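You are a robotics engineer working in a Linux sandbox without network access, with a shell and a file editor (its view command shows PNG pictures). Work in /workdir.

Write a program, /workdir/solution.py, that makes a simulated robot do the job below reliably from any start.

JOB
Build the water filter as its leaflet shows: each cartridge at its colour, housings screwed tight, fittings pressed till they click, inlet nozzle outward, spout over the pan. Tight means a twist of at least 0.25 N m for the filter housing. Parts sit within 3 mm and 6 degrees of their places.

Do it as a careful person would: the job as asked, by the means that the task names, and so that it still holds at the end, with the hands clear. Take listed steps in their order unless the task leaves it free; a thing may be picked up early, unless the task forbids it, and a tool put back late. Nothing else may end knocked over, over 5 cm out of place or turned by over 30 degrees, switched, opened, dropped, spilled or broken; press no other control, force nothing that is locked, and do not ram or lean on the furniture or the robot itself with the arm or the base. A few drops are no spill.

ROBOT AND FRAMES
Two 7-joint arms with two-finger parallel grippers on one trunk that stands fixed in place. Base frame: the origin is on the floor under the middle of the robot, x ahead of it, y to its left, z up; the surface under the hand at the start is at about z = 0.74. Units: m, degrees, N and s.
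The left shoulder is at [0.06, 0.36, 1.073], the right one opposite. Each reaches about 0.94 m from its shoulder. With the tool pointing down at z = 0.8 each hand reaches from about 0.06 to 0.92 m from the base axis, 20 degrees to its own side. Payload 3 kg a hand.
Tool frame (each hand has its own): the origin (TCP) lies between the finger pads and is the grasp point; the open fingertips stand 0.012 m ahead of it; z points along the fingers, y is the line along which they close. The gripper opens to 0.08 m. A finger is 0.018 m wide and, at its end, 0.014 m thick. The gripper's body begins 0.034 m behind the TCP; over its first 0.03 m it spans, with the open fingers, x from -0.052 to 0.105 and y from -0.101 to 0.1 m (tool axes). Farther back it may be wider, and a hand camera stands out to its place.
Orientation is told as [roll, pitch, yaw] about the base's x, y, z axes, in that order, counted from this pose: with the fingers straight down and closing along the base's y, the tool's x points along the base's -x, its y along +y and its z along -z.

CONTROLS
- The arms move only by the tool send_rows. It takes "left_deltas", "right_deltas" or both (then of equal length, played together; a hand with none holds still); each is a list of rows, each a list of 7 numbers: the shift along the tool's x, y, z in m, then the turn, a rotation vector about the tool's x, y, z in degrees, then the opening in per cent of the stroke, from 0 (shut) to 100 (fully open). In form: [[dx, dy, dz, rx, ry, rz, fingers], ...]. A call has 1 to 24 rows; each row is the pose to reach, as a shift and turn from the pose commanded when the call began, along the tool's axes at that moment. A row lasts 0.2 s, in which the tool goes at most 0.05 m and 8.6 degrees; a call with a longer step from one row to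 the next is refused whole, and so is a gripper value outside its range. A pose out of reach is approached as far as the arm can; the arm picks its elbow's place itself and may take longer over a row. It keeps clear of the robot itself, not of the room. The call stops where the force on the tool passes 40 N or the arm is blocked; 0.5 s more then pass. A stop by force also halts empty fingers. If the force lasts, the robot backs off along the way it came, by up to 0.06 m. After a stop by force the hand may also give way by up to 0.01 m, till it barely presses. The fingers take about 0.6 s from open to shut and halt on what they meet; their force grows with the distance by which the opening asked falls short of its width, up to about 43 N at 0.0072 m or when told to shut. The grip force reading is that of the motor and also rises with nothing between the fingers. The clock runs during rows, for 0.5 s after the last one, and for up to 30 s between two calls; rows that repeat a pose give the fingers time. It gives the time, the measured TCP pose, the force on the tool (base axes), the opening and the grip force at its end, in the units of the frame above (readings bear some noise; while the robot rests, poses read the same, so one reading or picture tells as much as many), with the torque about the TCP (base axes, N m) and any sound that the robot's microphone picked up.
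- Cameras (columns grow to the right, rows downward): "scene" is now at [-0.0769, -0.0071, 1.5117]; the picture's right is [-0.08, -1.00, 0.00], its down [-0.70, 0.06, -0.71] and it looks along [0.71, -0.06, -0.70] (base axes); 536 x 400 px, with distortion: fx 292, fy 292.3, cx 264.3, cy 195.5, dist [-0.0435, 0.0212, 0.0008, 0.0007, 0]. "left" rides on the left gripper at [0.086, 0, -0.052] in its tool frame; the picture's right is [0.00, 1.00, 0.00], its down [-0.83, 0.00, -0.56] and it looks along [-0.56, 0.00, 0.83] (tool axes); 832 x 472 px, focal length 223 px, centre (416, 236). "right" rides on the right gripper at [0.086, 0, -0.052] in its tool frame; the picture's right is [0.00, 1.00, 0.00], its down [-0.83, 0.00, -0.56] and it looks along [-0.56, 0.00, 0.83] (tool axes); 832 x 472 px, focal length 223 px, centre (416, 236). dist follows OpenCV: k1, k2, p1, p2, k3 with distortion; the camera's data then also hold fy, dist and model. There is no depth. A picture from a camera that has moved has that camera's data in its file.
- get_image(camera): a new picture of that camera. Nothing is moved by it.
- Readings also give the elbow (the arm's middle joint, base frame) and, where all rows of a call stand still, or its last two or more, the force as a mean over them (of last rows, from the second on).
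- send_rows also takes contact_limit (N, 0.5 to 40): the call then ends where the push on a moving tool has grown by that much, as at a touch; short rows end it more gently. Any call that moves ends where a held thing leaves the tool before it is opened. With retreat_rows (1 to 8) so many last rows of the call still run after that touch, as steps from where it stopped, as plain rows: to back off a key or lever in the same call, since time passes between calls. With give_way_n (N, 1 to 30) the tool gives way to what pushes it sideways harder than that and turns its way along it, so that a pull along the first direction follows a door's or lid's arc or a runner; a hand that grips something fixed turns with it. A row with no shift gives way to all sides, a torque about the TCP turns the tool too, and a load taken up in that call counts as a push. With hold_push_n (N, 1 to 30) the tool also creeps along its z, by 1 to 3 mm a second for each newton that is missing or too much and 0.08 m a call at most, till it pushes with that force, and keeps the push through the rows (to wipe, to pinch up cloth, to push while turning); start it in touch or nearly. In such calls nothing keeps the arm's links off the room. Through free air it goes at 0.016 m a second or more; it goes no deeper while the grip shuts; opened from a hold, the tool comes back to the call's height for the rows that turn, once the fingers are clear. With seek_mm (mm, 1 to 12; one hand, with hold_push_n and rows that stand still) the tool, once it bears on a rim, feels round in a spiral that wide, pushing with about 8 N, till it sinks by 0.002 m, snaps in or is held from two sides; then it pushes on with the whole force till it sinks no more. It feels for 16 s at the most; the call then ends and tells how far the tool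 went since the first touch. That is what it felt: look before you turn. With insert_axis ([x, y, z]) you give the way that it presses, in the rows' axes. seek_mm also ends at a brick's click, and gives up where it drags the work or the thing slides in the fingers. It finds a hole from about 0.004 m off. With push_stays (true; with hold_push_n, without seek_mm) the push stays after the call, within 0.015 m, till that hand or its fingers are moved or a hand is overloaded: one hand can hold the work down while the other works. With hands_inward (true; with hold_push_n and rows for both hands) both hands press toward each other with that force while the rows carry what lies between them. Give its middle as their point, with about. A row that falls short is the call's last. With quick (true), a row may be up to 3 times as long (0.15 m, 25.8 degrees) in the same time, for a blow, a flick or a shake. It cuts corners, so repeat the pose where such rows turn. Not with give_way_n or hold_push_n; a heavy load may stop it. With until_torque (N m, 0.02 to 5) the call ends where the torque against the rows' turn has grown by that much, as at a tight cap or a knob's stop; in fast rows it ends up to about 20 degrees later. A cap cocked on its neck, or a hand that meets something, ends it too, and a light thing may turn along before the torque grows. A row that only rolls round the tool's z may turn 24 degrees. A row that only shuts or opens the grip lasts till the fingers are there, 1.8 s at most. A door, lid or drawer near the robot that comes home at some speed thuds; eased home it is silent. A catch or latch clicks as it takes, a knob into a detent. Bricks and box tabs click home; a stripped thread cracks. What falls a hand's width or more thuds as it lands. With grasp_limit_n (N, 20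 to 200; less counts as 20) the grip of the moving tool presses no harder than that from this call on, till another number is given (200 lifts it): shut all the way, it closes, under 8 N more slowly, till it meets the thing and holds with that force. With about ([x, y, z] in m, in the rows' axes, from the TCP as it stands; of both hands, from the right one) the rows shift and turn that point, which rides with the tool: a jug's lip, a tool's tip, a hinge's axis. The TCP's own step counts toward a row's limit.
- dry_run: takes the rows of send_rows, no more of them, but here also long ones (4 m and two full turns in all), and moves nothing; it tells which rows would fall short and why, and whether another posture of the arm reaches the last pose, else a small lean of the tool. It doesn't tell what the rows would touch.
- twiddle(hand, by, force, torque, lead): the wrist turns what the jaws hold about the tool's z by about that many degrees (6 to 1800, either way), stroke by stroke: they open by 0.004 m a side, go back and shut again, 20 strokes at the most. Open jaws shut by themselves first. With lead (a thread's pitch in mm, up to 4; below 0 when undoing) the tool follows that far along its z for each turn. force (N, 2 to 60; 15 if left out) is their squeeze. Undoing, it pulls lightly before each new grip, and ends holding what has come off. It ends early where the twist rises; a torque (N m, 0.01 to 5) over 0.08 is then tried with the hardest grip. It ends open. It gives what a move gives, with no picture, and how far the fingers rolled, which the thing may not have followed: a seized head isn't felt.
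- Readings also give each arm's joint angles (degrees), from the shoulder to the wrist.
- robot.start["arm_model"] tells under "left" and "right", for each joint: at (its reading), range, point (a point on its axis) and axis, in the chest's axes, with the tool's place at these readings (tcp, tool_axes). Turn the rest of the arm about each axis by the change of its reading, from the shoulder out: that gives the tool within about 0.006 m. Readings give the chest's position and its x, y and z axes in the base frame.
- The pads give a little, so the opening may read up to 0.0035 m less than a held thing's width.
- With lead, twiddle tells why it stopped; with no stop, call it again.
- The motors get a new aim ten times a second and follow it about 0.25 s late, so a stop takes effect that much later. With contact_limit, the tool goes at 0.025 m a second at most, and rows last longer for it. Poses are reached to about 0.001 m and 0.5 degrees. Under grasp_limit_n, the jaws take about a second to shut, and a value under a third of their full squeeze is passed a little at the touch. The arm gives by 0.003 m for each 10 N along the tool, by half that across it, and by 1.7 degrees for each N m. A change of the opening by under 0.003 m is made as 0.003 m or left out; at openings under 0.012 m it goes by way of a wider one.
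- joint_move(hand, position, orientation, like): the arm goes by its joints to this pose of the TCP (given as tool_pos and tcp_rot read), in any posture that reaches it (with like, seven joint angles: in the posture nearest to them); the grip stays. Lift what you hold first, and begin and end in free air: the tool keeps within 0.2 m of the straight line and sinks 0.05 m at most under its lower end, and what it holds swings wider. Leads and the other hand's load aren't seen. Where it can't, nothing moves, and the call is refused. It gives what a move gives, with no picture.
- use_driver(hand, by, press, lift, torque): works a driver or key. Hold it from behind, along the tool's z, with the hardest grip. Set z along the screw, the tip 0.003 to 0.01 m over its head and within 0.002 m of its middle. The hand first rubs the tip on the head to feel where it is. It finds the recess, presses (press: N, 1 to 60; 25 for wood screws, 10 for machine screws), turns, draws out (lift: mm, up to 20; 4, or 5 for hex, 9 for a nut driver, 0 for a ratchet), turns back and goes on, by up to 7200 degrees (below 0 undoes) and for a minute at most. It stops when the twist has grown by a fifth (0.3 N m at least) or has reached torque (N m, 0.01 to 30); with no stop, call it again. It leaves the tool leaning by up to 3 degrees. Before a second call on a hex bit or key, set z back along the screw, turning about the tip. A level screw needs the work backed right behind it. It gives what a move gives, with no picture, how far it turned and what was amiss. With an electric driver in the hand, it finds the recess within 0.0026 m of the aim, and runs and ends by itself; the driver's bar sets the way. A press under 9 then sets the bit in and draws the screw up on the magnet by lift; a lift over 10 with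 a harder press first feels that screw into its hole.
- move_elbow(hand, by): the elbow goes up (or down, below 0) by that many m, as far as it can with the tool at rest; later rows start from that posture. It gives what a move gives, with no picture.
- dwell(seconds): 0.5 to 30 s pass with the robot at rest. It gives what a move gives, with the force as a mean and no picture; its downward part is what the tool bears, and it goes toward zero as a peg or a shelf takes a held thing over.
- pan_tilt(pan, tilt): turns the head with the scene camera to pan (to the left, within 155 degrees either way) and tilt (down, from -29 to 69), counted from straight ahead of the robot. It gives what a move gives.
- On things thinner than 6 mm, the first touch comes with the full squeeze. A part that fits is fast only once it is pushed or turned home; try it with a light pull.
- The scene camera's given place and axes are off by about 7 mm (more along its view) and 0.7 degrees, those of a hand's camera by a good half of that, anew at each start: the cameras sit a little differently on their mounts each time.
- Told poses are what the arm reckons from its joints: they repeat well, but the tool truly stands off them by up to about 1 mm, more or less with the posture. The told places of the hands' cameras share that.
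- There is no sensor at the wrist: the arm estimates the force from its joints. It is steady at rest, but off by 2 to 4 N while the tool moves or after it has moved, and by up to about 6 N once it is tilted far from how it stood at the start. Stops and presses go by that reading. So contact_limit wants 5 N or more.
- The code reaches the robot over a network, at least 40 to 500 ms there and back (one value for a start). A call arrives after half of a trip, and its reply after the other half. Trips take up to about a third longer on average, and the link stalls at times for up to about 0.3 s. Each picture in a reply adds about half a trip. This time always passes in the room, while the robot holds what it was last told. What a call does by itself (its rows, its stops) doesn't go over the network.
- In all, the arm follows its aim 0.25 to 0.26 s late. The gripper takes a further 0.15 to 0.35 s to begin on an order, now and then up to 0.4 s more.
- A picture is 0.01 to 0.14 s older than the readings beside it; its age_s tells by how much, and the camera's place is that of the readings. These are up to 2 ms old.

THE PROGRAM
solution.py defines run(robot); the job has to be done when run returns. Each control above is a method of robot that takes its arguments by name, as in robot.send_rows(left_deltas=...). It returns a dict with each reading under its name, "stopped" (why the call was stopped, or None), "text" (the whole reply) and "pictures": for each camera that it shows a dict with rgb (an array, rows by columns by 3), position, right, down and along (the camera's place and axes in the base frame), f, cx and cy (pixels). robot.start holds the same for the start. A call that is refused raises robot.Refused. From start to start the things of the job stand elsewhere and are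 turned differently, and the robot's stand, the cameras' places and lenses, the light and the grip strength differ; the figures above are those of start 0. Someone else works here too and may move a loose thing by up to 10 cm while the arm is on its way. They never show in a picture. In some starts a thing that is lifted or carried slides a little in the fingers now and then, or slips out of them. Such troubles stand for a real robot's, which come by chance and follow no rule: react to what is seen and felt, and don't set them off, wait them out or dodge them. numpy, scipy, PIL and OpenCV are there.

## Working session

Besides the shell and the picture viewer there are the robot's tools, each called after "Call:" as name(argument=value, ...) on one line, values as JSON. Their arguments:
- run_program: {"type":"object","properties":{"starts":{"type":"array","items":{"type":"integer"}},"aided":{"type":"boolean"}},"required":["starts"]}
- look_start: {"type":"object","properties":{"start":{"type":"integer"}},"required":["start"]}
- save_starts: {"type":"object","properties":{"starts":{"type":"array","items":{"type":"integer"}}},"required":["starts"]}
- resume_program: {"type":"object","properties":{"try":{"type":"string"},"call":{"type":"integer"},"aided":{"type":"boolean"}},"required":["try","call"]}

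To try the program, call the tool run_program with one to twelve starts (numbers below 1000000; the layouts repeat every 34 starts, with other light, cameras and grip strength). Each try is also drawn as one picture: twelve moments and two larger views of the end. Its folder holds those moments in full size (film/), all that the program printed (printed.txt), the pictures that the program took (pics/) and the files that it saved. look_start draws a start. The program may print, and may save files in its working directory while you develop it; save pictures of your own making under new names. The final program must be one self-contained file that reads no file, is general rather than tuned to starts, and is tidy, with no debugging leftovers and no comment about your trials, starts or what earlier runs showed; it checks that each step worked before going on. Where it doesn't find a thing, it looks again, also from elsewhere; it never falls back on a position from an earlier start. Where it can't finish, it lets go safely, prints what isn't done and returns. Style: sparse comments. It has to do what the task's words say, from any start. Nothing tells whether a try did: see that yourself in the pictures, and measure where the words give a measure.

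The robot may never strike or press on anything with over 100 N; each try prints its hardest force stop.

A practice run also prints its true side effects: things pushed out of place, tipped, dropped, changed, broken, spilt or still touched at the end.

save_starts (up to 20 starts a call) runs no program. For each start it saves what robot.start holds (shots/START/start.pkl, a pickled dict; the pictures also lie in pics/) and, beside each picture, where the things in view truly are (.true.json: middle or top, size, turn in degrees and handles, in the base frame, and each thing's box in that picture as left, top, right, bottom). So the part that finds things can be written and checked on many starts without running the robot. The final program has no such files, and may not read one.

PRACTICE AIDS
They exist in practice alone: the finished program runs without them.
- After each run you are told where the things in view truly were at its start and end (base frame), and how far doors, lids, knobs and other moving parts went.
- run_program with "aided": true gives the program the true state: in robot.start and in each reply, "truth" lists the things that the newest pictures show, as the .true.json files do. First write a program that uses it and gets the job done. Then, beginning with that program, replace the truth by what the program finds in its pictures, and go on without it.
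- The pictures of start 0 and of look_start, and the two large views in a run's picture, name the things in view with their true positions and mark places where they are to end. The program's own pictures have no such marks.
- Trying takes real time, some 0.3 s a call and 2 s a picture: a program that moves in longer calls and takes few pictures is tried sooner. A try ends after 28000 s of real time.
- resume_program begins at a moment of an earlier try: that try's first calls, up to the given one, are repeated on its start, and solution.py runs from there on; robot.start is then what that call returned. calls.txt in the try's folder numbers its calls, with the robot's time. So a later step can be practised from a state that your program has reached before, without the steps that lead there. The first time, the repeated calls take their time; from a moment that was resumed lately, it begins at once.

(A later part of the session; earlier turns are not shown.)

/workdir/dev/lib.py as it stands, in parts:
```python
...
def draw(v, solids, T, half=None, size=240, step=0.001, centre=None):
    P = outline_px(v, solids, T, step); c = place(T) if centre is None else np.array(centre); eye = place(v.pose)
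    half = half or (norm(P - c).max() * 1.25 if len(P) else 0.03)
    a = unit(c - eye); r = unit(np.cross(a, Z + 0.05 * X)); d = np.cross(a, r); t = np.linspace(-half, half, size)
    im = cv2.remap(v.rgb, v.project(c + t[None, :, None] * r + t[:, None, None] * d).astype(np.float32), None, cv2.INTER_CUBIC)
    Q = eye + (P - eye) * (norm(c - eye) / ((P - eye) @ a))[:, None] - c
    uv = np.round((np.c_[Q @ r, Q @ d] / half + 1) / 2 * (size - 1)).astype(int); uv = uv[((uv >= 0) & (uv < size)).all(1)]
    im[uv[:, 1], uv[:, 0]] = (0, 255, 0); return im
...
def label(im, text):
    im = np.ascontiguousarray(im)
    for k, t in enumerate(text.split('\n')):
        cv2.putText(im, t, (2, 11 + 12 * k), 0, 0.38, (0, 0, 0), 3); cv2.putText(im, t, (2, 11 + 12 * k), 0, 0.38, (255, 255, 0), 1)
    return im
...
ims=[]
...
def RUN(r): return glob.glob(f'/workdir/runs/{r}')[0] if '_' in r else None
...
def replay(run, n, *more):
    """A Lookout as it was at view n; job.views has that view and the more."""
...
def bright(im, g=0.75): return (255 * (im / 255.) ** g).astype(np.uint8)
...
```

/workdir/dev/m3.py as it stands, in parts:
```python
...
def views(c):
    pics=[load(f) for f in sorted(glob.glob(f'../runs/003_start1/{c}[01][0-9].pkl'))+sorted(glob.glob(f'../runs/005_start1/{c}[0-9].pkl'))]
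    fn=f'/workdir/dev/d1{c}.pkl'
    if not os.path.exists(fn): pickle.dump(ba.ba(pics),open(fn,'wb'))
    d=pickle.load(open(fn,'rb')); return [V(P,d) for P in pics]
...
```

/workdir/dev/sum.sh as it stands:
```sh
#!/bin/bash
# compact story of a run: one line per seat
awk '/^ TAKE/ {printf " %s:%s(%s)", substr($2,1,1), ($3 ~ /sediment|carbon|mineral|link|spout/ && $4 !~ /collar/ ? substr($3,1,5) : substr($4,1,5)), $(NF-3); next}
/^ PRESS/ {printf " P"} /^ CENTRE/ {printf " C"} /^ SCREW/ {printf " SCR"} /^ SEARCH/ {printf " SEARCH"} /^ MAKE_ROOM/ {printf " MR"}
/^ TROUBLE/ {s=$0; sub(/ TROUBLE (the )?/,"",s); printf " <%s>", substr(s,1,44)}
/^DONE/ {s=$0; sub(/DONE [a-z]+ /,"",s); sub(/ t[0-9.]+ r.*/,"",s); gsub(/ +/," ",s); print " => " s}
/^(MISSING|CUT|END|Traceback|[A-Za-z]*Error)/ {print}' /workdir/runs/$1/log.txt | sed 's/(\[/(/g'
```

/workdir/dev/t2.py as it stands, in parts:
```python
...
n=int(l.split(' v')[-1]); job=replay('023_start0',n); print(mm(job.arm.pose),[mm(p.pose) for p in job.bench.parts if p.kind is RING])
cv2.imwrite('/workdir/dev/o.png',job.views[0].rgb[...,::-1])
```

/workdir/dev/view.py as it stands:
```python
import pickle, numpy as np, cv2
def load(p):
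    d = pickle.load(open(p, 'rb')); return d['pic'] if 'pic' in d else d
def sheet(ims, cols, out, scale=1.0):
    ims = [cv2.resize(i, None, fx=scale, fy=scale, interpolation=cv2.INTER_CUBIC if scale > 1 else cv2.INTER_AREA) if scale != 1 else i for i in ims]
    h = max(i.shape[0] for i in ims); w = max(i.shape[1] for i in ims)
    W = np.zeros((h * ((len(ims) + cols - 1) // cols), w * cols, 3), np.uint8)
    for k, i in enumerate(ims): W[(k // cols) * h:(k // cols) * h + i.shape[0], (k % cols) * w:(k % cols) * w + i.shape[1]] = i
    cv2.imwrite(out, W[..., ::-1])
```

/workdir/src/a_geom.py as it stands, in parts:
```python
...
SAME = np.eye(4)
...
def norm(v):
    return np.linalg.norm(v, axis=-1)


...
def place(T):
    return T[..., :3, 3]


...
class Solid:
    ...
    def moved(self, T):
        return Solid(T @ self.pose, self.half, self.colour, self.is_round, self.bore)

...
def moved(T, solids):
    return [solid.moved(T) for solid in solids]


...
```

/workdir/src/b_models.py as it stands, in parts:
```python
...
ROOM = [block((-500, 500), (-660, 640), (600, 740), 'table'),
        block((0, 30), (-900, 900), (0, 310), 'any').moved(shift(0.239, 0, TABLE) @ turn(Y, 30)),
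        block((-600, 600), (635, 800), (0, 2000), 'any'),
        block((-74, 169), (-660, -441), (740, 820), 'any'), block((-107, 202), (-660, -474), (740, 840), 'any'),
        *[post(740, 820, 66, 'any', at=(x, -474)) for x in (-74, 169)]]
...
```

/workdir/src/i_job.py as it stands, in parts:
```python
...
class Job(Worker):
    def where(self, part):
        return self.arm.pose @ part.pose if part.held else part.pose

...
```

Call:
run_program(starts=[1,2,3,8,6,7,9,11,12,13])

```text
start 1: the program ran to its end; ended at 2360 s after 1239 calls; force stops 0; side effects: none; picture: runs/024_start1/film.png
truly, at the start (base frame, m): sealing ring middle [0.583, 0.335, 0.76], turned -90.0 degrees; sediment cartridge middle [0.668, 0.32, 0.796], turned -172.0 degrees; sealing ring middle [0.583, 0.245, 0.76], turned -90.0 degrees; carbon cartridge middle [0.668, 0.224, 0.796], turned -90.0 degrees; sealing ring middle [0.678, -0.37, 0.76], turned -90.0 degrees; mineral cartridge middle [0.727, 0.38, 0.796], turned 10.0 degrees; inlet sieve middle [0.803, -0.33, 0.762], turned -160.0 degrees; drip pan middle [0.593, -0.25, 0.758], turned -90.0 degrees; drip grid middle [0.431, -0.213, 0.752], turned -154.0 degrees; spout collar middle [0.763, -0.335, 0.762], turned -90.0 degrees; filter housing middle [0.811, 0.35, 0.774], turned -103.0 degrees; filter housing middle [0.807, 0.269, 0.776], turned 0.0 degrees; filter housing middle [0.852, 0.126, 0.767], turned 0.0 degrees; link tube middle [0.826, -0.121, 0.751], turned -111.0 degrees; link tube middle [0.804, 0.025, 0.756], turned -94.0 degrees; inlet elbow middle [0.699, -0.279, 0.76], turned -115.0 degrees
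truly, at the end (base frame, m): sealing ring middle [0.668, 0.121, 0.781], turned -90.0 degrees; sediment cartridge middle [0.667, 0.12, 0.838], turned 156.0 degrees; sealing ring middle [0.668, 0.036, 0.781], turned -88.0 degrees; carbon cartridge middle [0.668, 0.035, 0.838], turned -96.0 degrees; sealing ring middle [0.667, -0.05, 0.781], turned -58.0 degrees; mineral cartridge middle [0.668, -0.05, 0.838], turned -38.0 degrees; drip pan middle [0.589, -0.14, 0.788], turned -90.0 degrees; drip grid middle [0.59, -0.139, 0.795], turned -90.0 degrees; spout collar middle [0.673, -0.139, 0.783], turned -65.0 degrees; filter housing middle [0.668, 0.036, 0.843], turned 51.0 degrees; filter housing middle [0.668, 0.121, 0.843], turned -139.0 degrees; filter housing middle [0.852, 0.126, 0.767], turned 0.0 degrees; link tube middle [0.578, 0.022, 0.798], turned -90.0 degrees; link tube middle [0.578, 0.088, 0.798], turned 91.0 degrees; inlet elbow middle [0.578, 0.154, 0.799], turned -89.0 degrees; flush stopper middle [0.578, -0.028, 0.795], turned -149.0 degrees
cut short

start 2: the program ran to its end; ended at 2200 s after 1169 calls; force stops 0; side effects: none; picture: runs/024_start2/film.png
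truly, at the start (base frame, m): sealing ring middle [0.583, 0.335, 0.76], turned -90.0 degrees; sediment cartridge middle [0.702, 0.284, 0.796], turned -152.0 degrees; sealing ring middle [0.583, 0.245, 0.76], turned -90.0 degrees; carbon cartridge middle [0.699, 0.22, 0.796], turned 44.0 degrees; sealing ring middle [0.678, -0.37, 0.76], turned -90.0 degrees; mineral cartridge middle [0.668, 0.36, 0.796], turned -90.0 degrees; inlet sieve middle [0.802, -0.405, 0.762], turned -179.0 degrees; drip pan middle [0.577, -0.283, 0.758], turned 116.0 degrees; drip grid middle [0.556, -0.374, 0.761], turned 26.0 degrees; spout collar middle [0.763, -0.335, 0.762], turned -90.0 degrees; filter housing middle [0.783, 0.371, 0.775], turned 0.0 degrees; filter housing middle [0.765, 0.272, 0.809], turned -90.0 degrees; filter housing middle [0.79, 0.166, 0.775], turned 0.0 degrees; link tube middle [0.811, 0.024, 0.753], turned -166.0 degrees; link tube middle [0.837, 0.07, 0.747], turned -159.0 degrees; inlet elbow middle [0.716, -0.282, 0.76], turned -17.0 degrees
truly, at the end (base frame, m): sealing ring middle [0.668, 0.12, 0.781], turned -117.0 degrees; sediment cartridge middle [0.668, 0.12, 0.838], turned -177.0 degrees; carbon cartridge middle [0.668, 0.035, 0.838], turned 29.0 degrees; mineral cartridge middle [0.667, -0.05, 0.838], turned -121.0 degrees; drip pan middle [0.589, -0.14, 0.788], turned 90.0 degrees; drip grid middle [0.589, -0.139, 0.795], turned 90.0 degrees; spout collar middle [0.672, -0.139, 0.783], turned -99.0 degrees; filter housing middle [0.668, -0.05, 0.843], turned 45.0 degrees; filter housing middle [0.668, 0.12, 0.843], turned 76.0 degrees; filter housing middle [0.668, 0.035, 0.843], turned 170.0 degrees; link tube middle [0.578, 0.088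, 0.798], turned 90.0 degrees; link tube middle [0.578, 0.022, 0.798], turned 90.0 degrees; inlet elbow middle [0.578, 0.154, 0.799], turned -91.0 degrees; flush stopper middle [0.578, -0.028, 0.795], turned -169.0 degrees; tap knob middle [0.578, -0.071, 0.811], turned 123.0 degrees; filter spout middle [0.632, -0.139, 0.86], turned -91.0 degrees

start 3: the program ran to its end; ended at 1769 s after 1077 calls; force stops 0; side effects: none; picture: runs/024_start3/film.png
truly, at the start (base frame, m): sealing ring middle [0.583, 0.335, 0.76], turned -90.0 degrees; sediment cartridge middle [0.678, 0.279, 0.796], turned 88.0 degrees; sealing ring middle [0.583, 0.245, 0.76], turned -90.0 degrees; carbon cartridge middle [0.668, 0.224, 0.796], turned -90.0 degrees; sealing ring middle [0.678, -0.37, 0.76], turned -90.0 degrees; mineral cartridge middle [0.668, 0.36, 0.796], turned -90.0 degrees; inlet sieve middle [0.735, -0.272, 0.762], turned -149.0 degrees; drip pan middle [0.437, -0.148, 0.749], turned 105.0 degrees; drip grid middle [0.531, -0.348, 0.757], turned 180.0 degrees; spout collar middle [0.763, -0.335, 0.762], turned -90.0 degrees; filter housing middle [0.734, 0.38, 0.775], turned 90.0 degrees; filter housing middle [0.759, 0.255, 0.776], turned 0.0 degrees; filter housing middle [0.765, 0.184, 0.809], turned -90.0 degrees; link tube middle [0.833, 0.034, 0.747], turned -103.0 degrees; link tube middle [0.747, 0.003, 0.756], turned 103.0 degrees; inlet elbow middle [0.819, -0.393, 0.754], turned -7.0 degrees
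truly, at the end (base frame, m): sealing ring middle [0.583, 0.335, 0.76], turned -90.0 degrees; sediment cartridge middle [0.678, 0.279, 0.796], turned 88.0 degrees; sealing ring middle [0.583, 0.245, 0.76], turned -90.0 degrees; carbon cartridge middle [0.668, 0.224, 0.796], turned -90.0 degrees; sealing ring middle [0.678, -0.37, 0.76], turned -90.0 degrees; mineral cartridge middle [0.668, 0.36, 0.796], turned -90.0 degrees; inlet sieve middle [0.578, 0.145, 0.792], turned -90.0 degrees; drip pan middle [0.587, -0.142, 0.796], turned 90.0 degrees; drip grid middle [0.531, -0.348, 0.757], turned 180.0 degrees; spout collar middle [0.673, -0.139, 0.783], turned -60.0 degrees; filter housing middle [0.734, 0.38, 0.775], turned 90.0 degrees; filter housing middle [0.759, 0.255, 0.776], turned 0.0 degrees; filter housing middle [0.765, 0.184, 0.809], turned -90.0 degrees; link tube middle [0.578, 0.022, 0.798], turned 90.0 degrees; link tube middle [0.578, 0.088, 0.798], turned 90.0 degrees; inlet elbow middle [0.578, 0.154, 0.799], turned -91.0 degrees
cut short

start 8: the program ran to its end; ended at 2586 s after 1285 calls; force stops 0; side effects: none; picture: runs/024_start8/film.png
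truly, at the start (base frame, m): sealing ring middle [0.583, 0.285, 0.76], turned -90.0 degrees; sediment cartridge middle [0.652, 0.242, 0.796], turned -165.0 degrees; sealing ring middle [0.583, 0.195, 0.76], turned -90.0 degrees; carbon cartridge middle [0.668, 0.174, 0.796], turned -90.0 degrees; sealing ring middle [0.678, -0.42, 0.76], turned -90.0 degrees; mineral cartridge middle [0.659, 0.329, 0.796], turned 134.0 degrees; inlet sieve middle [0.628, -0.454, 0.762], turned -22.0 degrees; drip pan middle [0.519, -0.331, 0.755], turned -127.0 degrees; drip grid middle [0.537, -0.416, 0.757], turned -6.0 degrees; spout collar middle [0.763, -0.385, 0.762], turned -90.0 degrees; filter housing middle [0.788, 0.31, 0.775], turned 0.0 degrees; filter housing middle [0.765, 0.222, 0.809], turned -90.0 degrees; filter housing middle [0.765, 0.134, 0.809], turned -90.0 degrees; link tube middle [0.838, -0.241, 0.747], turned 79.0 degrees; link tube middle [0.741, 0.042, 0.756], turned 54.0 degrees; inlet elbow middle [0.652, -0.333, 0.76], turned -1.0 degrees
truly, at the end (base frame, m): sealing ring middle [0.668, -0.1, 0.781], turned -121.0 degrees; sediment cartridge middle [0.668, 0.07, 0.838], turned -170.0 degrees; sealing ring middle [0.668, -0.015, 0.781], turned -91.0 degrees; carbon cartridge middle [0.668, -0.016, 0.838], turned -122.0 degrees; sealing ring middle [0.668, 0.07, 0.781], turned -31.0 degrees; drip pan middle [0.59, -0.191, 0.788], turned -90.0 degrees; drip grid middle [0.591, -0.19, 0.795], turned 90.0 degrees; spout collar middle [0.673, -0.19, 0.783], turned -179.0 degrees; filter housing middle [0.669, -0.1, 0.843], turned 18.0 degrees; filter housing middle [0.668, 0.07, 0.843], turned 59.0 degrees; filter housing middle [0.668, -0.015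, 0.843], turned 73.0 degrees; link tube middle [0.578, -0.03, 0.798], turned -90.0 degrees; link tube middle [0.578, 0.037, 0.797], turned 91.0 degrees; inlet elbow middle [0.578, 0.103, 0.799], turned -89.0 degrees; flush stopper middle [0.579, -0.08, 0.795], turned -114.0 degrees; tap valve middle [0.579, -0.122, 0.797], turned -150.0 degrees
cut short

start 6: the program ran to its end; ended at 2315 s after 1061 calls; force stops 0; side effects: none; picture: runs/024_start6/film.png
truly, at the start (base frame, m): sealing ring middle [0.633, 0.235, 0.76], turned -90.0 degrees; sediment cartridge middle [0.735, 0.179, 0.796], turned -161.0 degrees; sealing ring middle [0.633, 0.145, 0.76], turned -90.0 degrees; carbon cartridge middle [0.718, 0.124, 0.796], turned -90.0 degrees; sealing ring middle [0.728, -0.47, 0.76], turned -90.0 degrees; mineral cartridge middle [0.722, 0.287, 0.796], turned -111.0 degrees; inlet sieve middle [0.871, -0.479, 0.753], turned 176.0 degrees; drip pan middle [0.557, -0.337, 0.754], turned 113.0 degrees; drip grid middle [0.62, -0.506, 0.761], turned 15.0 degrees; spout collar middle [0.813, -0.435, 0.762], turned -90.0 degrees; filter housing middle [0.796, 0.261, 0.776], turned -142.0 degrees; filter housing middle [0.798, 0.163, 0.776], turned 31.0 degrees; filter housing middle [0.885, 0.045, 0.771], turned -12.0 degrees; link tube middle [0.865, -0.149, 0.752], turned 131.0 degrees; link tube middle [0.874, -0.208, 0.752], turned -171.0 degrees; inlet elbow middle [0.728, -0.346, 0.769], turned -90.0 degrees
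truly, at the end (base frame, m): sediment cartridge middle [0.721, 0.02, 0.838], turned -172.0 degrees; carbon cartridge middle [0.718, -0.066, 0.838], turned -89.0 degrees; sealing ring middle [0.717, -0.15, 0.781], turned -87.0 degrees; mineral cartridge middle [0.717, -0.15, 0.838], turned 136.0 degrees; drip pan middle [0.637, -0.239, 0.788], turned 89.0 degrees; drip grid middle [0.637, -0.239, 0.795], turned 89.0 degrees; spout collar middle [0.72, -0.24, 0.783], turned 90.0 degrees; filter housing middle [0.719, -0.066, 0.843], turned -2.0 degrees; filter housing middle [0.721, 0.019, 0.843], turned -127.0 degrees; filter housing middle [0.885, 0.045, 0.771], turned -12.0 degrees; link tube middle [0.629, -0.078, 0.798], turned 89.0 degrees; link tube middle [0.63, -0.012, 0.798], turned 89.0 degrees; inlet elbow middle [0.632, 0.055, 0.799], turned -91.0 degrees; flush stopper middle [0.628, -0.128, 0.795], turned -94.0 degrees; tap knob middle [0.627, -0.17, 0.811], turned 82.0 degrees; filter spout middle [0.791, -0.301, 0.829], turned -76.0 degrees
cut short

start 7: the program ran to its end; ended at 2257 s after 1171 calls; force stops 1, the hardest at 41 N; side effects: none; picture: runs/024_start7/film.png
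truly, at the start (base frame, m): sealing ring middle [0.583, 0.435, 0.76], turned -90.0 degrees; sediment cartridge middle [0.66, 0.403, 0.796], turned 153.0 degrees; sealing ring middle [0.583, 0.345, 0.76], turned -90.0 degrees; carbon cartridge middle [0.664, 0.305, 0.796], turned -19.0 degrees; sealing ring middle [0.678, -0.27, 0.76], turned -90.0 degrees; mineral cartridge middle [0.649, 0.477, 0.796], turned 11.0 degrees; inlet sieve middle [0.774, -0.2, 0.762], turned -80.0 degrees; drip pan middle [0.506, -0.213, 0.754], turned 13.0 degrees; drip grid middle [0.459, -0.075, 0.752], turned -148.0 degrees; spout collar middle [0.763, -0.235, 0.762], turned -90.0 degrees; filter housing middle [0.848, 0.476, 0.768], turned -3.0 degrees; filter housing middle [0.765, 0.372, 0.809], turned -90.0 degrees; filter housing middle [0.802, 0.289, 0.776], turned 0.0 degrees; link tube middle [0.739, 0.24, 0.756], turned 149.0 degrees; link tube middle [0.738, 0.004, 0.756], turned -98.0 degrees; inlet elbow middle [0.628, -0.135, 0.76], turned 149.0 degrees
truly, at the end (base frame, m): sediment cartridge middle [0.667, 0.219, 0.838], turned 139.0 degrees; carbon cartridge middle [0.667, 0.134, 0.838], turned -31.0 degrees; mineral cartridge middle [0.667, 0.049, 0.838], turned -34.0 degrees; drip pan middle [0.589, -0.041, 0.788], turned 90.0 degrees; drip grid middle [0.59, -0.04, 0.795], turned -90.0 degrees; spout collar middle [0.673, -0.04, 0.783], turned -90.0 degrees; filter housing middle [0.668, 0.05, 0.843], turned 140.0 degrees; filter housing middle [0.668, 0.22, 0.843], turned 68.0 degrees; filter housing middle [0.668, 0.135, 0.843], turned 58.0 degrees; link tube middle [0.578, 0.187, 0.798], turned 90.0 degrees; link tube middle [0.578, 0.121, 0.798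], turned 90.0 degrees; inlet elbow middle [0.577, 0.253, 0.799], turned -90.0 degrees; flush stopper middle [0.578, 0.07, 0.794], turned -101.0 degrees; tap knob middle [0.578, 0.028, 0.811], turned 85.0 degrees; filter spout middle [0.632, -0.041, 0.86], turned -89.0 degrees

start 9: the program ran to its end; ended at 2143 s after 1146 calls; force stops 0; side effects: none; picture: runs/024_start9/film.png
truly, at the start (base frame, m): sealing ring middle [0.583, 0.335, 0.76], turned -90.0 degrees; sediment cartridge middle [0.668, 0.292, 0.796], turned -90.0 degrees; sealing ring middle [0.583, 0.245, 0.76], turned -90.0 degrees; carbon cartridge middle [0.668, 0.224, 0.796], turned -90.0 degrees; sealing ring middle [0.678, -0.37, 0.76], turned -90.0 degrees; mineral cartridge middle [0.58, 0.394, 0.796], turned 1.0 degrees; inlet sieve middle [0.691, -0.261, 0.762], turned 117.0 degrees; drip pan middle [0.602, -0.293, 0.758], turned 96.0 degrees; drip grid middle [0.507, -0.343, 0.757], turned 37.0 degrees; spout collar middle [0.763, -0.335, 0.762], turned -90.0 degrees; filter housing middle [0.781, 0.374, 0.776], turned 37.0 degrees; filter housing middle [0.78, 0.286, 0.775], turned 0.0 degrees; filter housing middle [0.765, 0.184, 0.809], turned -90.0 degrees; link tube middle [0.823, -0.095, 0.752], turned -21.0 degrees; link tube middle [0.754, -0.091, 0.756], turned 40.0 degrees; inlet elbow middle [0.825, -0.273, 0.755], turned 92.0 degrees
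truly, at the end (base frame, m): sediment cartridge middle [0.668, 0.121, 0.838], turned -115.0 degrees; sealing ring middle [0.669, 0.121, 0.781], turned -151.0 degrees; carbon cartridge middle [0.669, 0.035, 0.838], turned -111.0 degrees; mineral cartridge middle [0.669, -0.049, 0.838], turned -34.0 degrees; drip pan middle [0.591, -0.139, 0.788], turned 90.0 degrees; drip grid middle [0.592, -0.139, 0.795], turned 90.0 degrees; spout collar middle [0.675, -0.139, 0.783], turned -117.0 degrees; filter housing middle [0.669, 0.036, 0.843], turned -47.0 degrees; filter housing middle [0.67, -0.049, 0.843], turned 49.0 degrees; filter housing middle [0.669, 0.121, 0.843], turned 91.0 degrees; link tube middle [0.579, 0.021, 0.798], turned 90.0 degrees; link tube middle [0.579, 0.087, 0.798], turned 90.0 degrees; inlet elbow middle [0.578, 0.154, 0.799], turned -89.0 degrees; flush stopper middle [0.579, -0.029, 0.795], turned 174.0 degrees; tap knob middle [0.58, -0.071, 0.811], turned -84.0 degrees; filter spout middle [0.634, -0.14, 0.86], turned -90.0 degrees

start 11: the program ran to its end; ended at 2857 s after 1374 calls; force stops 0; side effects: none; picture: runs/024_start11/film.png
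truly, at the start (base frame, m): sealing ring middle [0.583, 0.385, 0.76], turned -90.0 degrees; sediment cartridge middle [0.643, 0.351, 0.796], turned -180.0 degrees; sealing ring middle [0.583, 0.295, 0.76], turned -90.0 degrees; carbon cartridge middle [0.668, 0.29, 0.796], turned -27.0 degrees; sealing ring middle [0.678, -0.32, 0.76], turned -90.0 degrees; mineral cartridge middle [0.693, 0.405, 0.796], turned 164.0 degrees; inlet sieve middle [0.743, -0.388, 0.745], turned -180.0 degrees; drip pan middle [0.585, -0.298, 0.758], turned -66.0 degrees; drip grid middle [0.451, -0.212, 0.752], turned -171.0 degrees; spout collar middle [0.763, -0.285, 0.762], turned -90.0 degrees; filter housing middle [0.835, 0.429, 0.768], turned 10.0 degrees; filter housing middle [0.765, 0.322, 0.809], turned -90.0 degrees; filter housing middle [0.794, 0.245, 0.775], turned 0.0 degrees; link tube middle [0.82, 0.014, 0.752], turned 133.0 degrees; link tube middle [0.835, 0.12, 0.747], turned 3.0 degrees; inlet elbow middle [0.802, -0.234, 0.757], turned 154.0 degrees
truly, at the end (base frame, m): sealing ring middle [0.668, 0.17, 0.781], turned -109.0 degrees; sediment cartridge middle [0.667, 0.17, 0.838], turned 149.0 degrees; sealing ring middle [0.667, 0.085, 0.781], turned -88.0 degrees; carbon cartridge middle [0.667, 0.085, 0.838], turned -59.0 degrees; sealing ring middle [0.667, 0.0, 0.781], turned -60.0 degrees; mineral cartridge middle [0.667, 0.0, 0.838], turned 100.0 degrees; drip pan middle [0.588, -0.09, 0.788], turned 90.0 degrees; drip grid middle [0.588, -0.089, 0.795], turned -90.0 degrees; spout collar middle [0.672, -0.09, 0.783], turned -30.0 degrees; filter housing middle [0.667, 0.0, 0.843], turned -55.0 degrees; filter housing middle [0.668, 0.17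, 0.843], turned 76.0 degrees; filter housing middle [0.668, 0.085, 0.843], turned 16.0 degrees; link tube middle [0.578, 0.071, 0.798], turned 90.0 degrees; link tube middle [0.578, 0.137, 0.798], turned 90.0 degrees; inlet elbow middle [0.578, 0.204, 0.799], turned -90.0 degrees; flush stopper middle [0.578, 0.021, 0.795], turned -137.0 degrees

start 12: the program ran to its end; ended at 2814 s after 1331 calls; force stops 0; side effects: none; picture: runs/024_start12/film.png
truly, at the start (base frame, m): sealing ring middle [0.583, 0.335, 0.76], turned -90.0 degrees; sediment cartridge middle [0.665, 0.277, 0.796], turned -70.0 degrees; sealing ring middle [0.583, 0.245, 0.76], turned -90.0 degrees; carbon cartridge middle [0.668, 0.224, 0.796], turned -90.0 degrees; sealing ring middle [0.678, -0.37, 0.76], turned -90.0 degrees; mineral cartridge middle [0.668, 0.36, 0.796], turned -90.0 degrees; inlet sieve middle [0.788, -0.258, 0.762], turned 24.0 degrees; drip pan middle [0.401, -0.225, 0.749], turned -176.0 degrees; drip grid middle [0.451, -0.382, 0.752], turned -114.0 degrees; spout collar middle [0.763, -0.335, 0.762], turned -90.0 degrees; filter housing middle [0.792, 0.383, 0.775], turned 0.0 degrees; filter housing middle [0.78, 0.272, 0.775], turned 0.0 degrees; filter housing middle [0.774, 0.181, 0.776], turned 48.0 degrees; link tube middle [0.794, 0.079, 0.756], turned 77.0 degrees; link tube middle [0.838, -0.198, 0.747], turned 99.0 degrees; inlet elbow middle [0.637, -0.252, 0.76], turned 114.0 degrees
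truly, at the end (base frame, m): sealing ring middle [0.668, 0.12, 0.781], turned -117.0 degrees; sediment cartridge middle [0.667, 0.119, 0.838], turned -64.0 degrees; sealing ring middle [0.667, 0.035, 0.781], turned -111.0 degrees; carbon cartridge middle [0.667, 0.034, 0.838], turned -114.0 degrees; sealing ring middle [0.667, -0.05, 0.781], turned -80.0 degrees; mineral cartridge middle [0.667, -0.051, 0.838], turned -114.0 degrees; drip pan middle [0.588, -0.139, 0.788], turned 90.0 degrees; drip grid middle [0.589, -0.14, 0.795], turned -90.0 degrees; spout collar middle [0.672, -0.141, 0.783], turned -62.0 degrees; filter housing middle [0.667, 0.035, 0.843], turned -71.0 degrees; filter housing middle [0.667, -0.05, 0.843], turned 30.0 degrees; filter housing middle [0.668, 0.12, 0.843], turned -117.0 degrees; link tube middle [0.578, 0.087, 0.798], turned 90.0 degrees; link tube middle [0.577, 0.021, 0.798], turned -90.0 degrees; inlet elbow middle [0.578, 0.154, 0.799], turned -90.0 degrees; flush stopper middle [0.578, -0.029, 0.795], turned -99.0 degrees
cut short

start 13: the program ran to its end; ended at 2494 s after 1255 calls; force stops 0; side effects: none; picture: runs/024_start13/film.png
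truly, at the start (base frame, m): sealing ring middle [0.583, 0.335, 0.76], turned -90.0 degrees; sediment cartridge middle [0.668, 0.292, 0.796], turned -90.0 degrees; sealing ring middle [0.583, 0.245, 0.76], turned -90.0 degrees; carbon cartridge middle [0.654, 0.219, 0.796], turned -7.0 degrees; sealing ring middle [0.678, -0.37, 0.76], turned -90.0 degrees; mineral cartridge middle [0.697, 0.347, 0.796], turned -110.0 degrees; inlet sieve middle [0.763, -0.291, 0.762], turned -22.0 degrees; drip pan middle [0.513, -0.295, 0.755], turned -137.0 degrees; drip grid middle [0.537, -0.389, 0.757], turned -33.0 degrees; spout collar middle [0.763, -0.335, 0.762], turned -90.0 degrees; filter housing middle [0.787, 0.359, 0.775], turned 0.0 degrees; filter housing middle [0.765, 0.272, 0.809], turned -90.0 degrees; filter housing middle [0.802, 0.154, 0.776], turned -42.0 degrees; link tube middle [0.74, 0.111, 0.756], turned 101.0 degrees; link tube middle [0.775, -0.082, 0.756], turned 3.0 degrees; inlet elbow middle [0.666, -0.302, 0.76], turned 156.0 degrees
truly, at the end (base frame, m): sediment cartridge middle [0.669, 0.12, 0.838], turned -144.0 degrees; carbon cartridge middle [0.668, 0.035, 0.838], turned -43.0 degrees; sealing ring middle [0.668, -0.05, 0.781], turned -60.0 degrees; mineral cartridge middle [0.668, -0.05, 0.838], turned -151.0 degrees; drip pan middle [0.589, -0.139, 0.788], turned -90.0 degrees; drip grid middle [0.589, -0.138, 0.795], turned -90.0 degrees; spout collar middle [0.673, -0.14, 0.783], turned 30.0 degrees; filter housing middle [0.668, -0.05, 0.843], turned -44.0 degrees; filter housing middle [0.67, 0.12, 0.843], turned 67.0 degrees; filter housing middle [0.669, 0.035, 0.843], turned -5.0 degrees; link tube middle [0.579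, 0.088, 0.797], turned 90.0 degrees; link tube middle [0.579, 0.022, 0.798], turned 90.0 degrees; inlet elbow middle [0.58, 0.155, 0.799], turned -90.0 degrees; flush stopper middle [0.579, -0.028, 0.795], turned -127.0 degrees; tap knob middle [0.578, -0.07, 0.811], turned 40.0 degrees; filter spout middle [0.632, -0.141, 0.86], turned -88.0 degrees
```

```bash
cd /workdir; cat > dev/brief.sh <<'E'
#!/bin/bash
# only the seats that had trouble or extra steps
for r in "$@"; do echo "--- $r"; dev/sum.sh $r | grep -v "^MISSING \[\]" | grep "<\|MR\|SEARCH\| P\| C\|CUT\|END\|Error\|MISSING\|SCR.*SCR" | sed 's/ off \[.*\] turn/ /; s/(c\([0-9]*\))/\1/g; s/part slipped out of the fingers/slip/g; s/filter housing/hous/g; s/arm was stopped on its way: stopped in/stopped/g' | cut -c1-${W:-520}; done
E
chmod +x dev/brief.sh; dev/brief.sh 024_start{1,2,3,6,7,8,9,11,12,13}
```

```text
--- 024_start1
 f:stopp172 d:stopp205 <flush stopper doesn't go in> SEARCH d:stopp315 => stopper  0.0 [c348
 MR f:spout348 f:valve382 d:valve413 => valve  0.0 [c445
 s:elbow445 d:elbow478 <inlet elbow lies otherwise than it seemed> d:elbow498 => elbow  0.0 [c527
 d:colla527 <spout collar doesn't go in> d:colla596 => collar  1.7 [c629
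 d:knob629 <tap knob lies otherwise than it seemed> MR <tap knob can't be got at> SEARCH MR <tap knob can't be got at> SEARCH MR <tap knob can't be got at> SEARCH MR <tap knob can't be got at> SEARCH d:knob688 => knob  0.0 [c719
 d:grid858 <slip> SEARCH d:grid888 => grid  0.8 [c927
 MR d:sedim927 => cartridge  0.2 [c962
 MR d:carbo962 => cartridge  0.6 [c994
 MR d:miner994 => cartridge  0.6 [c1032
 MR <hous can't be got at> SEARCH MR <hous can't be got at> SEARCH MR <hous can't be got at> SEARCH MR <hous can't be got at> SEARCH MR <hous can't be got at> SEARCH MR <hous can't be got at> SEARCH MR <hous can't be got at>CUT SHORT
END [c1239 t2360.4 r2795 u601]
--- 024_start2
 MR s:housi105 f:link138 s:link172 d:link207 => tube  0.0 [c234
 s:elbow378 d:elbow412 <inlet elbow isn't where it was> SEARCH d:elbow434 => elbow  0.0 [c466
 d:colla466 <spout collar doesn't go in> d:colla538 <spout collar doesn't go in> d:colla609 => collar  1.6 [c671
END [c1169 t2200.2 r2514 u441]
--- 024_start3
 MR f:spout175 <spout isn't where it was> SEARCH f:stopp203 d:stopp237 => stopper  0.0 [c271
 d:pan499 <drip pan has met something above its seat> d:pan532 <drip pan doesn't go in> d:pan599 <drip pan has met something above its seat> d:pan631 <drip pan doesn't go in> d:pan698 <drip pan has met something above its seat> d:pan730 <drip pan has met something above its seat> d:pan762 <drip pan has met something above its seat> d:pan794 <drip pan has met something above its seat> d:pan826 <drip pan has met something above its seat> d:pan858 <drip pan has met something above its seat> d:pan890 <drip pan has met 
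END [c1077 t1768.6 r1830 u311]
--- 024_start6
 d:valve303 <stopped row 3> P <stopped row 4> P P d:valve380 <tap valve holds against a pull> => valve  1.4 [c400
 s:housi673 <there is no room for the fingers> MR d:sedim684 => cartridge  0.1 [c719
 MR d:carbo719 => cartridge  0.0 [c756
 MR d:miner756 => cartridge  0.1 [c801
 MR <hous can't be got at> SEARCH MR <hous can't be got at> SEARCH MR <hous can't be got at> SEARCH MR <hous can't be got at> SEARCH MR <hous can't be got at> SEARCH MR <hous can't be got at> SEARCH MR <hous can't be got at> SEARCH MR <hous can't be got at> SEARCH MR <hous can't be got at> SEARCH MR <hous can't be got at> SEARCH MR <hous can't be got at> SEARCH MR <hous can't be got at>CUT SHORT
END [c1061 t2314.3 r2986 u778]
--- 024_start7
 d:grid701 <drip grid doesn't go in> d:grid771 => grid  0.8 [c803
 d:spout1110 <spout lies otherwise than it seemed> d:spout1131 =>  0.0 [c1168
END [c1171 t2256.8 r2639 u494]
--- 024_start8
 f:link40 <fingers have missed the link tube> f:link58 <there is no room for the fingers> f:link69 d:link101 => tube  0.0 [c134
 MR f:spout134 f:link171 s:link203 d:link237 => tube  0.0 [c265
 f:valve400 d:valve434 <slip> SEARCH d:valve464 => valve  0.0 [c498
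 s:elbow498 d:elbow532 <inlet elbow lies otherwise than it seemed> d:elbow551 <inlet elbow doesn't go in> SEARCH d:elbow652 => elbow  0.0 [c686
 d:grid931 <slip> SEARCH d:grid962 => grid  0.3 [c999
 d:spout1261 <arm was stopped on its way: None> d:spout1267 <joint_move was refused: it found no way ther> d:spout1268 <joint_move was refused: it found no way ther> d:spout1269 <joint_move was refused: it found no way ther> d:spout1270 <joint_move was refused: it found no way ther> d:spout1271 <joint_move was refused: it found no way ther> d:spout1272 <joint_move was refused: it found no way ther> d:spout1273 <joint_move was refused: it found no way ther> d:spout1274 <joint_move was refused: it found no way ther> 
END [c1276 t2585.1 r2840 u536]
--- 024_start9
 f:link40 d:link73 <stopped row 2> P P d:link142 <link tube holds against a pull> => tube  0.3 [c162
 MR s:housi296 s:stopp328 d:stopp365 => stopper  0.0 [c393
 f:elbow458 <inlet elbow lies otherwise than it seemed> f:elbow479 s:elbow512 d:elbow544 => elbow  0.0 [c575
END [c1146 t2143.0 r2493 u460]
--- 024_start11
 d:sieve201 <inlet sieve lies otherwise than it seemed> MR f:colla223 s:sieve256 <inlet sieve lies otherwise than it seemed> s:sieve279 <inlet sieve lies otherwise than it seemed> s:sieve302 MR f:spout337 <spout isn't where it was> SEARCH d:sieve367 => sieve  0.9 [c416
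 d:ring729 P => ring  0.3 [c781
 s:spout1150 <slip> SEARCH s:spout1179 <place is out of reach> SEARCH d:spout1331 =>  0.0 [c1371
END [c1374 t2857.0 r3315 u816]
--- 024_start12
 f:link40 d:link74 <stopped row 2> P P d:link144 <link tube holds against a pull> => tube  0.1 [c164
 MR f:spout164 <arm was stopped on its way: None> SEARCH f:link203 s:link233 d:link267 => tube  0.0 [c297
 MR s:housi338 f:stopp371 d:stopp404 => stopper  0.0 [c438
 s:elbow503 d:elbow538 <inlet elbow lies otherwise than it seemed> d:elbow558 => elbow  0.0 [c588
 d:spout1090 <arm was stopped on its way: None> d:spout1120 <spout isn't where it was> SEARCH MR <spout can't be got at> SEARCH MR <spout can't be got at> SEARCH MR <spout can't be got at> SEARCH d:spout1237 <fingers have met something> MR <spout can't be got at> SEARCH MR <spout can't be got at> SEARCH MR <spout can't be got at> SEARCH MR <spout can't be got at> SEARCH MR <spout can't be got at> SEARCH s:spout1309 <spout lies otherwise than it seemed>CUT SHORT
END [c1331 t2814.1 r3021 u654]
--- 024_start13
 f:valve254 d:valve289 P => valve  0.0 [c343
 d:ring573 P => ring  0.6 [c624
 d:sedim731 <sediment cartridge doesn't go in> d:sedim804 => cartridge  0.2 [c836
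 d:housi954 <hous lies otherwise than it seemed> d:housi972 SCR => housing  0.7 [c1024
 d:housi1024 <hous lies otherwise than it seemed> d:housi1042 <hous lies otherwise than it seemed> d:housi1061 <hous lies otherwise than it seemed> d:housi1080 <hous lies otherwise than it seemed> d:housi1100 <hous lies otherwise than it seemed> d:housi1119 SCR => housing  0.5 [c1170
 d:spout1170 <spout lies otherwise than it seemed> d:spout1189 P =>  0.0 [c1253
END [c1255 t2494.0 r2831 u552]
```

```bash
cd /workdir; cat dev/lg.sh; W=165 dev/lg.sh 024_start3 3 499 600 | grep -v "plan \|audit" | head -50
```

```text
#!/bin/bash
# lg.sh RUN level(0 top,1 skills,2 fits,3 details,4 calls) [from call] [to call]
awk -v L=${2:-1} -v A=${3:-0} -v B=${4:-99999} '{ if (match($0,/\[c[0-9]+ /)) c=substr($0,RSTART+2,RLENGTH-3)+0; else if (match($0,/^    c[0-9]+ /)) c=substr($0,6,RLENGTH-6)+0; match($0,/^ */); if (c>=A && c<=B && (RLENGTH<=L || (L>=2 && $0 ~ /! / && $0 !~ /touch/))) print }' /workdir/runs/$1/log.txt | cut -c1-${W:-260}
== tap knob (-50.0 -66.0 811.5) [c499 t926.6 r1138 u214]
DONE tap knob off [0. 0. 0.] turn 0.0 [c499 t926.6 r1138 u214]
== drip pan (-40.0 -135.0 788.7) [c499 t926.6 r1138 u214]
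 TAKE direct drip pan 1.2 r w60+16 lean 0 tcp (0.0 0.0 11.5) [c499 t926.6 r1141 u215]
  LOCATE v[77, 78] drip pan (-191.2 -143.0 749.0) -> (-191.0 -142.8 749.0) tilt 0 turn 0.1 q 0.71 e 0.61 f 0.92 s 1.9 lead 0.37
  INHAND v79 (0.0 0.0 11.8) d [-1.  -0.1 -0.2] r [ 0.3  0.8 -0. ] #1 q 0.51 e 0.41 f 0.93 s 1.0 lead 1.00
 INSERT drip pan [c516 t949.5 r1153 u217]
  carried to (-40.0 -135.0 788.7) tilt 0 lean 1 [c519 t954.6 r1156 u217]
 TROUBLE the drip pan has met something above its seat
 RECOVER drip pan [c520 t955.8 r1156 u217]
 SET_DOWN  [c520 t955.8 r1156 u217]
  carried to (-160.0 -120.0 749.3) tilt 0 lean 1 [c523 t960.0 r1160 u218]
   lower 5 N -> 0.5 clicks 2 xy [0.5 0.3]
  LOCATE v[80, 81] drip pan (-159.5 -119.7 749.8) -> (-159.3 -120.6 749.0) tilt 0 turn 0.2 q 0.74 e 0.64 f 0.89 s 2.2 lead 0.42
== drip pan (-40.0 -135.0 788.7) [c532 t975.5 r1169 u219]
 TAKE direct drip pan 1.1 r w60+16 lean 0 tcp (0.0 0.0 11.5) [c532 t975.5 r1174 u221]
  LOCATE v[82, 83] drip pan (-159.3 -120.6 749.0) -> (-159.7 -120.4 749.0) tilt 0 turn 0.2 q 0.75 e 0.65 f 0.93 s 1.9 lead 0.47
  INHAND v84 (-0.0 0.0 11.8) d [-0.5 -0.  -0.1] r [ 0.3 -0.1 -0.1] #0 q 0.53 e 0.43 f 0.92 s 1.0 lead 1.00
 INSERT drip pan [c548 t997.9 r1189 u223]
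  carried to (-40.0 -135.0 788.7) tilt 0 lean 0 [c551 t1002.6 r1192 u224]
  INHAND v85 (-0.5 -0.0 11.7) d [-0.3  0.   0.1] r [ 0.1 -0.3  0.2] #0 q 0.49 e 0.39 f 0.91 s 1.0 lead 1.00
   register [-0.3  0.3 -0. ] n 321 e 0.76
   lower 5 N -> 14.5 clicks 2 xy [1.3 0.1]
   lower 5 N -> 14.8 clicks 2 xy [-0.8  0. ]
   lower 5 N -> 14.6 clicks 2 xy [-0.1  0.1]
   lower 5 N -> 14.6 clicks 2 xy [0.2 0. ]
   lower 5 N -> 14.2 clicks 2 xy [ 0.1 -0.5]
   lower 5 N -> 15.3 clicks 2 xy [-0.8  0.1]
   lower 5 N -> 14.2 clicks 2 xy [0.5 0.1]
   lower 5 N -> 14.8 clicks 2 xy [0.1 0.1]
   lower 5 N -> 14.3 clicks 2 xy [-0.4 -0.1]
   lower 5 N -> 14.6 clicks 2 xy [ 0.1 -0.4]
   lower 5 N -> 14.5 clicks 2 xy [0.7 0.8]
 TROUBLE the drip pan doesn't go in
 RECOVER drip pan [c587 t1047.6 r1218 u225]
 SET_DOWN  [c587 t1047.6 r1218 u225]
  carried to (-160.0 -120.0 749.3) tilt 0 lean 0 [c590 t1051.8 r1222 u225]
   lower 5 N -> 0.1 clicks 2 xy [ 0.2 -0.3]
  LOCATE v[86, 87] drip pan (-159.8 -120.3 749.4) -> (-159.4 -121.1 749.0) tilt 0 turn 0.2 q 0.69 e 0.59 f 0.85 s 2.2 lead 0.35
== drip pan (-40.0 -135.0 788.7) [c599 t1067.8 r1235 u227]
 TAKE direct drip pan 1.1 r w60+16 lean 0 tcp (0.0 0.0 11.5) [c599 t1067.8 r1241 u229]
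```

```bash
cd /workdir; cat > dev/v.py <<'E'
# v.py RUN x y z half n n n ... : crops round a place, with the known parts outlined if half is negative
from lib import *
run=sys.argv[1]; c=np.array(sys.argv[2:5],float)/1e3; half=float(sys.argv[5])/1e3; ims=[]
for n in map(int,sys.argv[6:]):
    job=replay(run,n); v=job.views[0]
    sol=[s for p in job.bench.parts if p.pose is not None and norm(place(job.where(p))-c)<abs(half)+p.kind.radius for s in moved(job.where(p),p.kind.solids)] if half<0 else []
    ims.append(label(bright(draw(v,sol or ROOM[3:4],SAME,abs(half),300,0.003 if abs(half)>0.06 else 0.0015,c)),f'v{n}'))
while len(ims)%4 and len(ims)>4: ims.append(ims[0]*0)
cv2.imwrite('/workdir/dev/o.png',np.vstack([np.hstack(ims[k:k+4]) for k in range(0,len(ims),4)])[...,::-1])
E
dev/py dev/v.py 024_start3 -40 -135 790 -60 76 85 80 86; grep "FOUND" runs/024_start3/log.txt | cut -c1-60 | grep -i "knob\|spout\|valve"; dev/sum.sh 024_start3 | head -9 | cut -c1-150
```

```text
  FOUND spout (152.8 -185.7 829.1) tilt 0 az -171 least 0.55
  FOUND spout collar (135.4 -330.4 762.5) tilt 0 az 25 least
  FOUND tap knob (174.2 -277.6 757.5) tilt 0 az -168 least 0
  FOUND tap valve (150.7 65.9 757.7) tilt 90 az 150 least 0.
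  FOUND spout (73.4 -106.2 789.1) tilt 79 az 127 least 0.58 
MISSING [] [c40 t57.4 r410 u82]
 d:link(c40) => tube off [0. 0. 0.] turn 0.0 [c73
 s:link(c73) d:link(c108) => tube off [0. 0. 0.] turn 0.0 [c137
 d:sieve(c137) => sieve off [-1.1 0.7 -0.5] turn 10.7 [c175
 MR f:spout(c175) <spout isn't where it was> SEARCH f:stopp(c203) d:stopp(c237) => stopper off [0. 0. 0.] turn 0.0 [c271
 f:valve(c271) d:valve(c303) => valve off [0. 0. 0.] turn 0.0 [c335
 f:elbow(c335) s:elbow(c369) d:elbow(c402) => elbow off [0. 0. 0.] turn 0.0 [c432
 d:colla(c432) => collar off [0.2 0. 0.3] turn 2.3 [c470
 d:knob(c470) => knob off [0. 0. 0.] turn 0.0 [c499
```

View /workdir/dev/o.png

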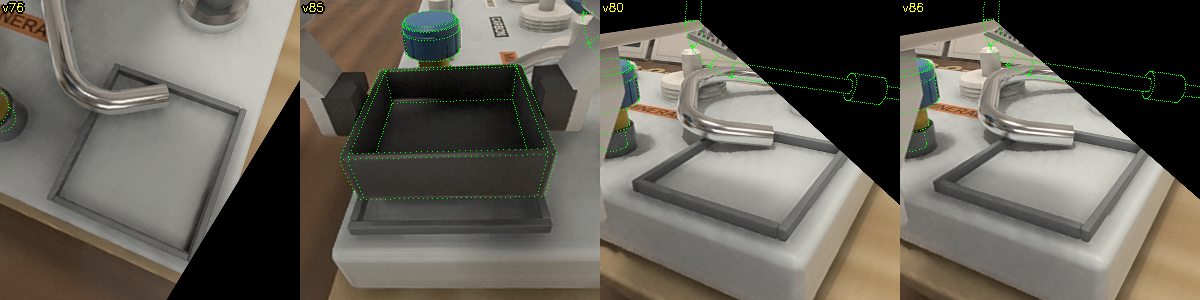

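```bash
cd /workdir; W=190 dev/lg.sh 024_start3 4 175 203 | grep -v "plan \|audit\|dwell" | head -50; for s in 11 12; do echo; W=190 dev/lg.sh 024_start$s 3 0 1400 | grep -A9 "TAKE fetch spout" | grep -v "audit"; done
```

```text
== inlet sieve (-50.0 150.0 792.5) [c175 t320.4 r580 u105]
DONE inlet sieve off [-1.1  0.7 -0.5] turn 10.7 [c175 t320.4 r580 u105]
== flush stopper (-50.0 -24.0 794.7) [c175 t320.4 r580 u105]
 MAKE_ROOM  [c175 t320.4 r586 u106]
 TAKE fetch spout 18.4 r w10+24 lean 75 tcp (0.0 -4.0 -6.2) [c175 t320.4 r627 u121]
    c176 339.2 l send_  p=(-33.8 195.8 929.7) F=[1.0, 2.0, -3.0] gap=75.7 
    c177 341.3 l joint  p=(-155.5 306.1 1098.7) F=[-2.0, 1.0, -3.0] gap=75.7 dq=1 
    c178 343.3 l joint  p=(-327.6 365.9 1150.5) F=[-0.0, 0.0, -0.0] gap=75.7 dq=0 
    c179 344.8 r send_  p=(-329.1 -355.9 1150.1) F=[0.0, -0.0, 1.0] gap=33.1 
    c180 347.6 r joint  p=(-52.3 -252.1 1160.9) F=[0.0, -1.0, -2.0] gap=33.1 dq=5 
    c181 350.3 r joint  p=(153.8 -228.2 940.6) F=[1.0, -0.0, -0.0] gap=33.1 dq=1 
    c184 353.3 r send_  p=(154.0 -211.0 906.2) F=[0.0, -1.0, -2.0] gap=33.1 
    c185 356.0 r send_ {'contact_limit': 9} p=(154.0 -197.7 880.8) F=[-1.0, -3.0, -1.0] gap=33.1 
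    c186 357.1 r send_  p=(154.0 -189.1 863.2) F=[1.0, -1.0, -1.0] gap=33.1 
  LOCATE v[30, 31] spout (152.8 -185.7 829.1) -> LOST q 0.36 e 0.26 f 0.50 s 2.7 lead 0.53
 TROUBLE the spout isn't where it was
 RECOVER flush stopper [c188 t358.3 r644 u124]
    c189 362.1 r send_  p=(154.0 -189.0 929.9) F=[0.0, -2.0, -3.0] gap=33.1 
== flush stopper (-50.0 -24.0 794.7) [c189 t362.1 r646 u124]
 SEARCH spout [c189 t362.1 r646 u124]
    c190 364.2 r send_  p=(153.9 -188.8 979.5) F=[0.0, -2.0, -3.0] gap=33.1 
    c191 366.4 r joint  p=(154.4 -178.0 980.4) F=[-0.0, -1.0, -0.0] gap=33.1 dq=0 
    c192 367.5 r send_  p=(153.3 -177.8 960.3) F=[-1.0, -0.0, -1.0] gap=33.1 
    c195 371.1 r joint  p=(158.4 -247.0 940.4) F=[0.0, 1.0, 1.0] gap=33.1 dq=0 
    c196 372.9 r joint  p=(155.0 -316.1 921.6) F=[0.0, 0.0, 0.0] gap=33.1 dq=0 
    c199 376.8 r joint  p=(183.7 -286.3 922.5) F=[-1.0, -2.0, 1.0] gap=33.1 dq=1 
    c200 378.8 r joint  p=(203.3 -256.5 922.7) F=[-0.0, -1.0, 1.0] gap=33.1 dq=3 
    c201 380.9 r joint  p=(215.8 -227.3 922.0) F=[-0.0, -2.0, -1.0] gap=33.1 dq=3 
  FOUND spout (73.4 -106.2 789.1) tilt 79 az 127 least 0.58 last q 0.69 e 0.59 f 0.57 s 1.9 lead 0.19
 TAKE fetch flush stopper 10.3 r w25+16 lean 9 tcp (-2.0 -7.2 -0.0) [c203 t382.1 r672 u134]

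 TAKE fetch spout collar 11.7 r w33+16 lean 30 tcp (-0.2 -2.0 5.0) [c223 t419.0 r773 u169]
  LOCATE v[38, 39] spout collar (135.3 -330.2 762.5) -> (135.6 -329.6 764.6) tilt 1 turn 0.7 q 0.71 e 0.61 f 0.84 s 2.2 lead 0.48
  INHAND v40 (-0.7 0.0 6.2) d [ 0.2  0.  -0.6] r [ 0.  -0.8  0. ] #0 q 0.68 e 0.58 f 0.65 s 1.1 lead 1.00
 SET_DOWN  [c239 t469.8 r793 u171]
  carried to (-160.0 0.0 757.1) tilt 63 lean 34 [c244 t485.6 r805 u172]
   lower 5 N -> 0.6 clicks 2 xy [ 0.2 -0.4]
  LOCATE v[41, 42] spout collar (-159.8 -0.4 757.7) -> (-144.4 0.0 744.5) tilt 0 turn 63.5 q 0.66 e 0.56 f 0.58 s 1.6 lead 0.40
== inlet sieve (-50.0 150.0 792.5) [c256 t505.2 r817 u173]
  plan direct inlet sieve (115.6 -432.2 747.0) tilt 89  none 1.5s
--
 TAKE fetch spout 16.0 l w10+24 lean 60 tcp (0.0 6.0 -6.2) [c337 t647.2 r1479 u375]
  LOCATE v[56, 57] spout (153.4 -185.3 829.1) -> LOST q 0.40 e 0.37 f 0.12 s 1.8 lead 0.08
 TROUBLE the spout isn't where it was
 RECOVER inlet sieve [c348 t696.1 r1502 u377]
== inlet sieve (-50.0 150.0 792.5) [c349 t700.1 r1504 u377]
 SEARCH spout [c349 t700.1 r1504 u377]
  FOUND spout (140.3 -266.1 757.6) tilt 93 az -124 least 0.58 last q 0.62 e 0.52 f 0.75 s 4.3 lead 0.98
  plan direct inlet sieve (-40.6 -135.0 793.0) tilt 180  1.7 l w11+16 lean 0 114.3s
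 TAKE direct inlet sieve 1.7 l w11+16 lean 0 tcp (0.0 0.0 -13.6) [c367 t729.2 r1650 u419]

 TAKE fetch spout 16.7 r w10+24 lean 60 tcp (0.0 -4.0 -10.9) [c164 t316.7 r620 u117]
  LOCATE v[28, 29] spout (153.0 -185.5 829.1) -> (153.9 -192.5 829.1) tilt 0 turn 8.6 q 0.48 e 0.40 f 0.31 s 1.9 lead 0.16
  INHAND v30 (-11.4 0.0 -1.7) d [-3.1 -0.5  2.7] r [-0.9 -3.   0. ] #18 q 0.63 e 0.57 f 0.22 s 0.5 lead 1.00
 SET_DOWN  [c185 t369.0 r647 u120]
    c189 379.7 r send_  p=(-219.9 152.7 1054.0) F=[1.0, -1.0, -2.0] gap=8.6 ! ['right hand out of reach, approached as far as the arm can: row 3 (row 3: the arm would meet the other arm; sho
 trouble in set_down the arm was stopped on its way: None
 TROUBLE the arm was stopped on its way: None
 RECOVER link tube [c189 t379.7 r654 u121]
 SET_DOWN  [c189 t379.7 r654 u121]
```

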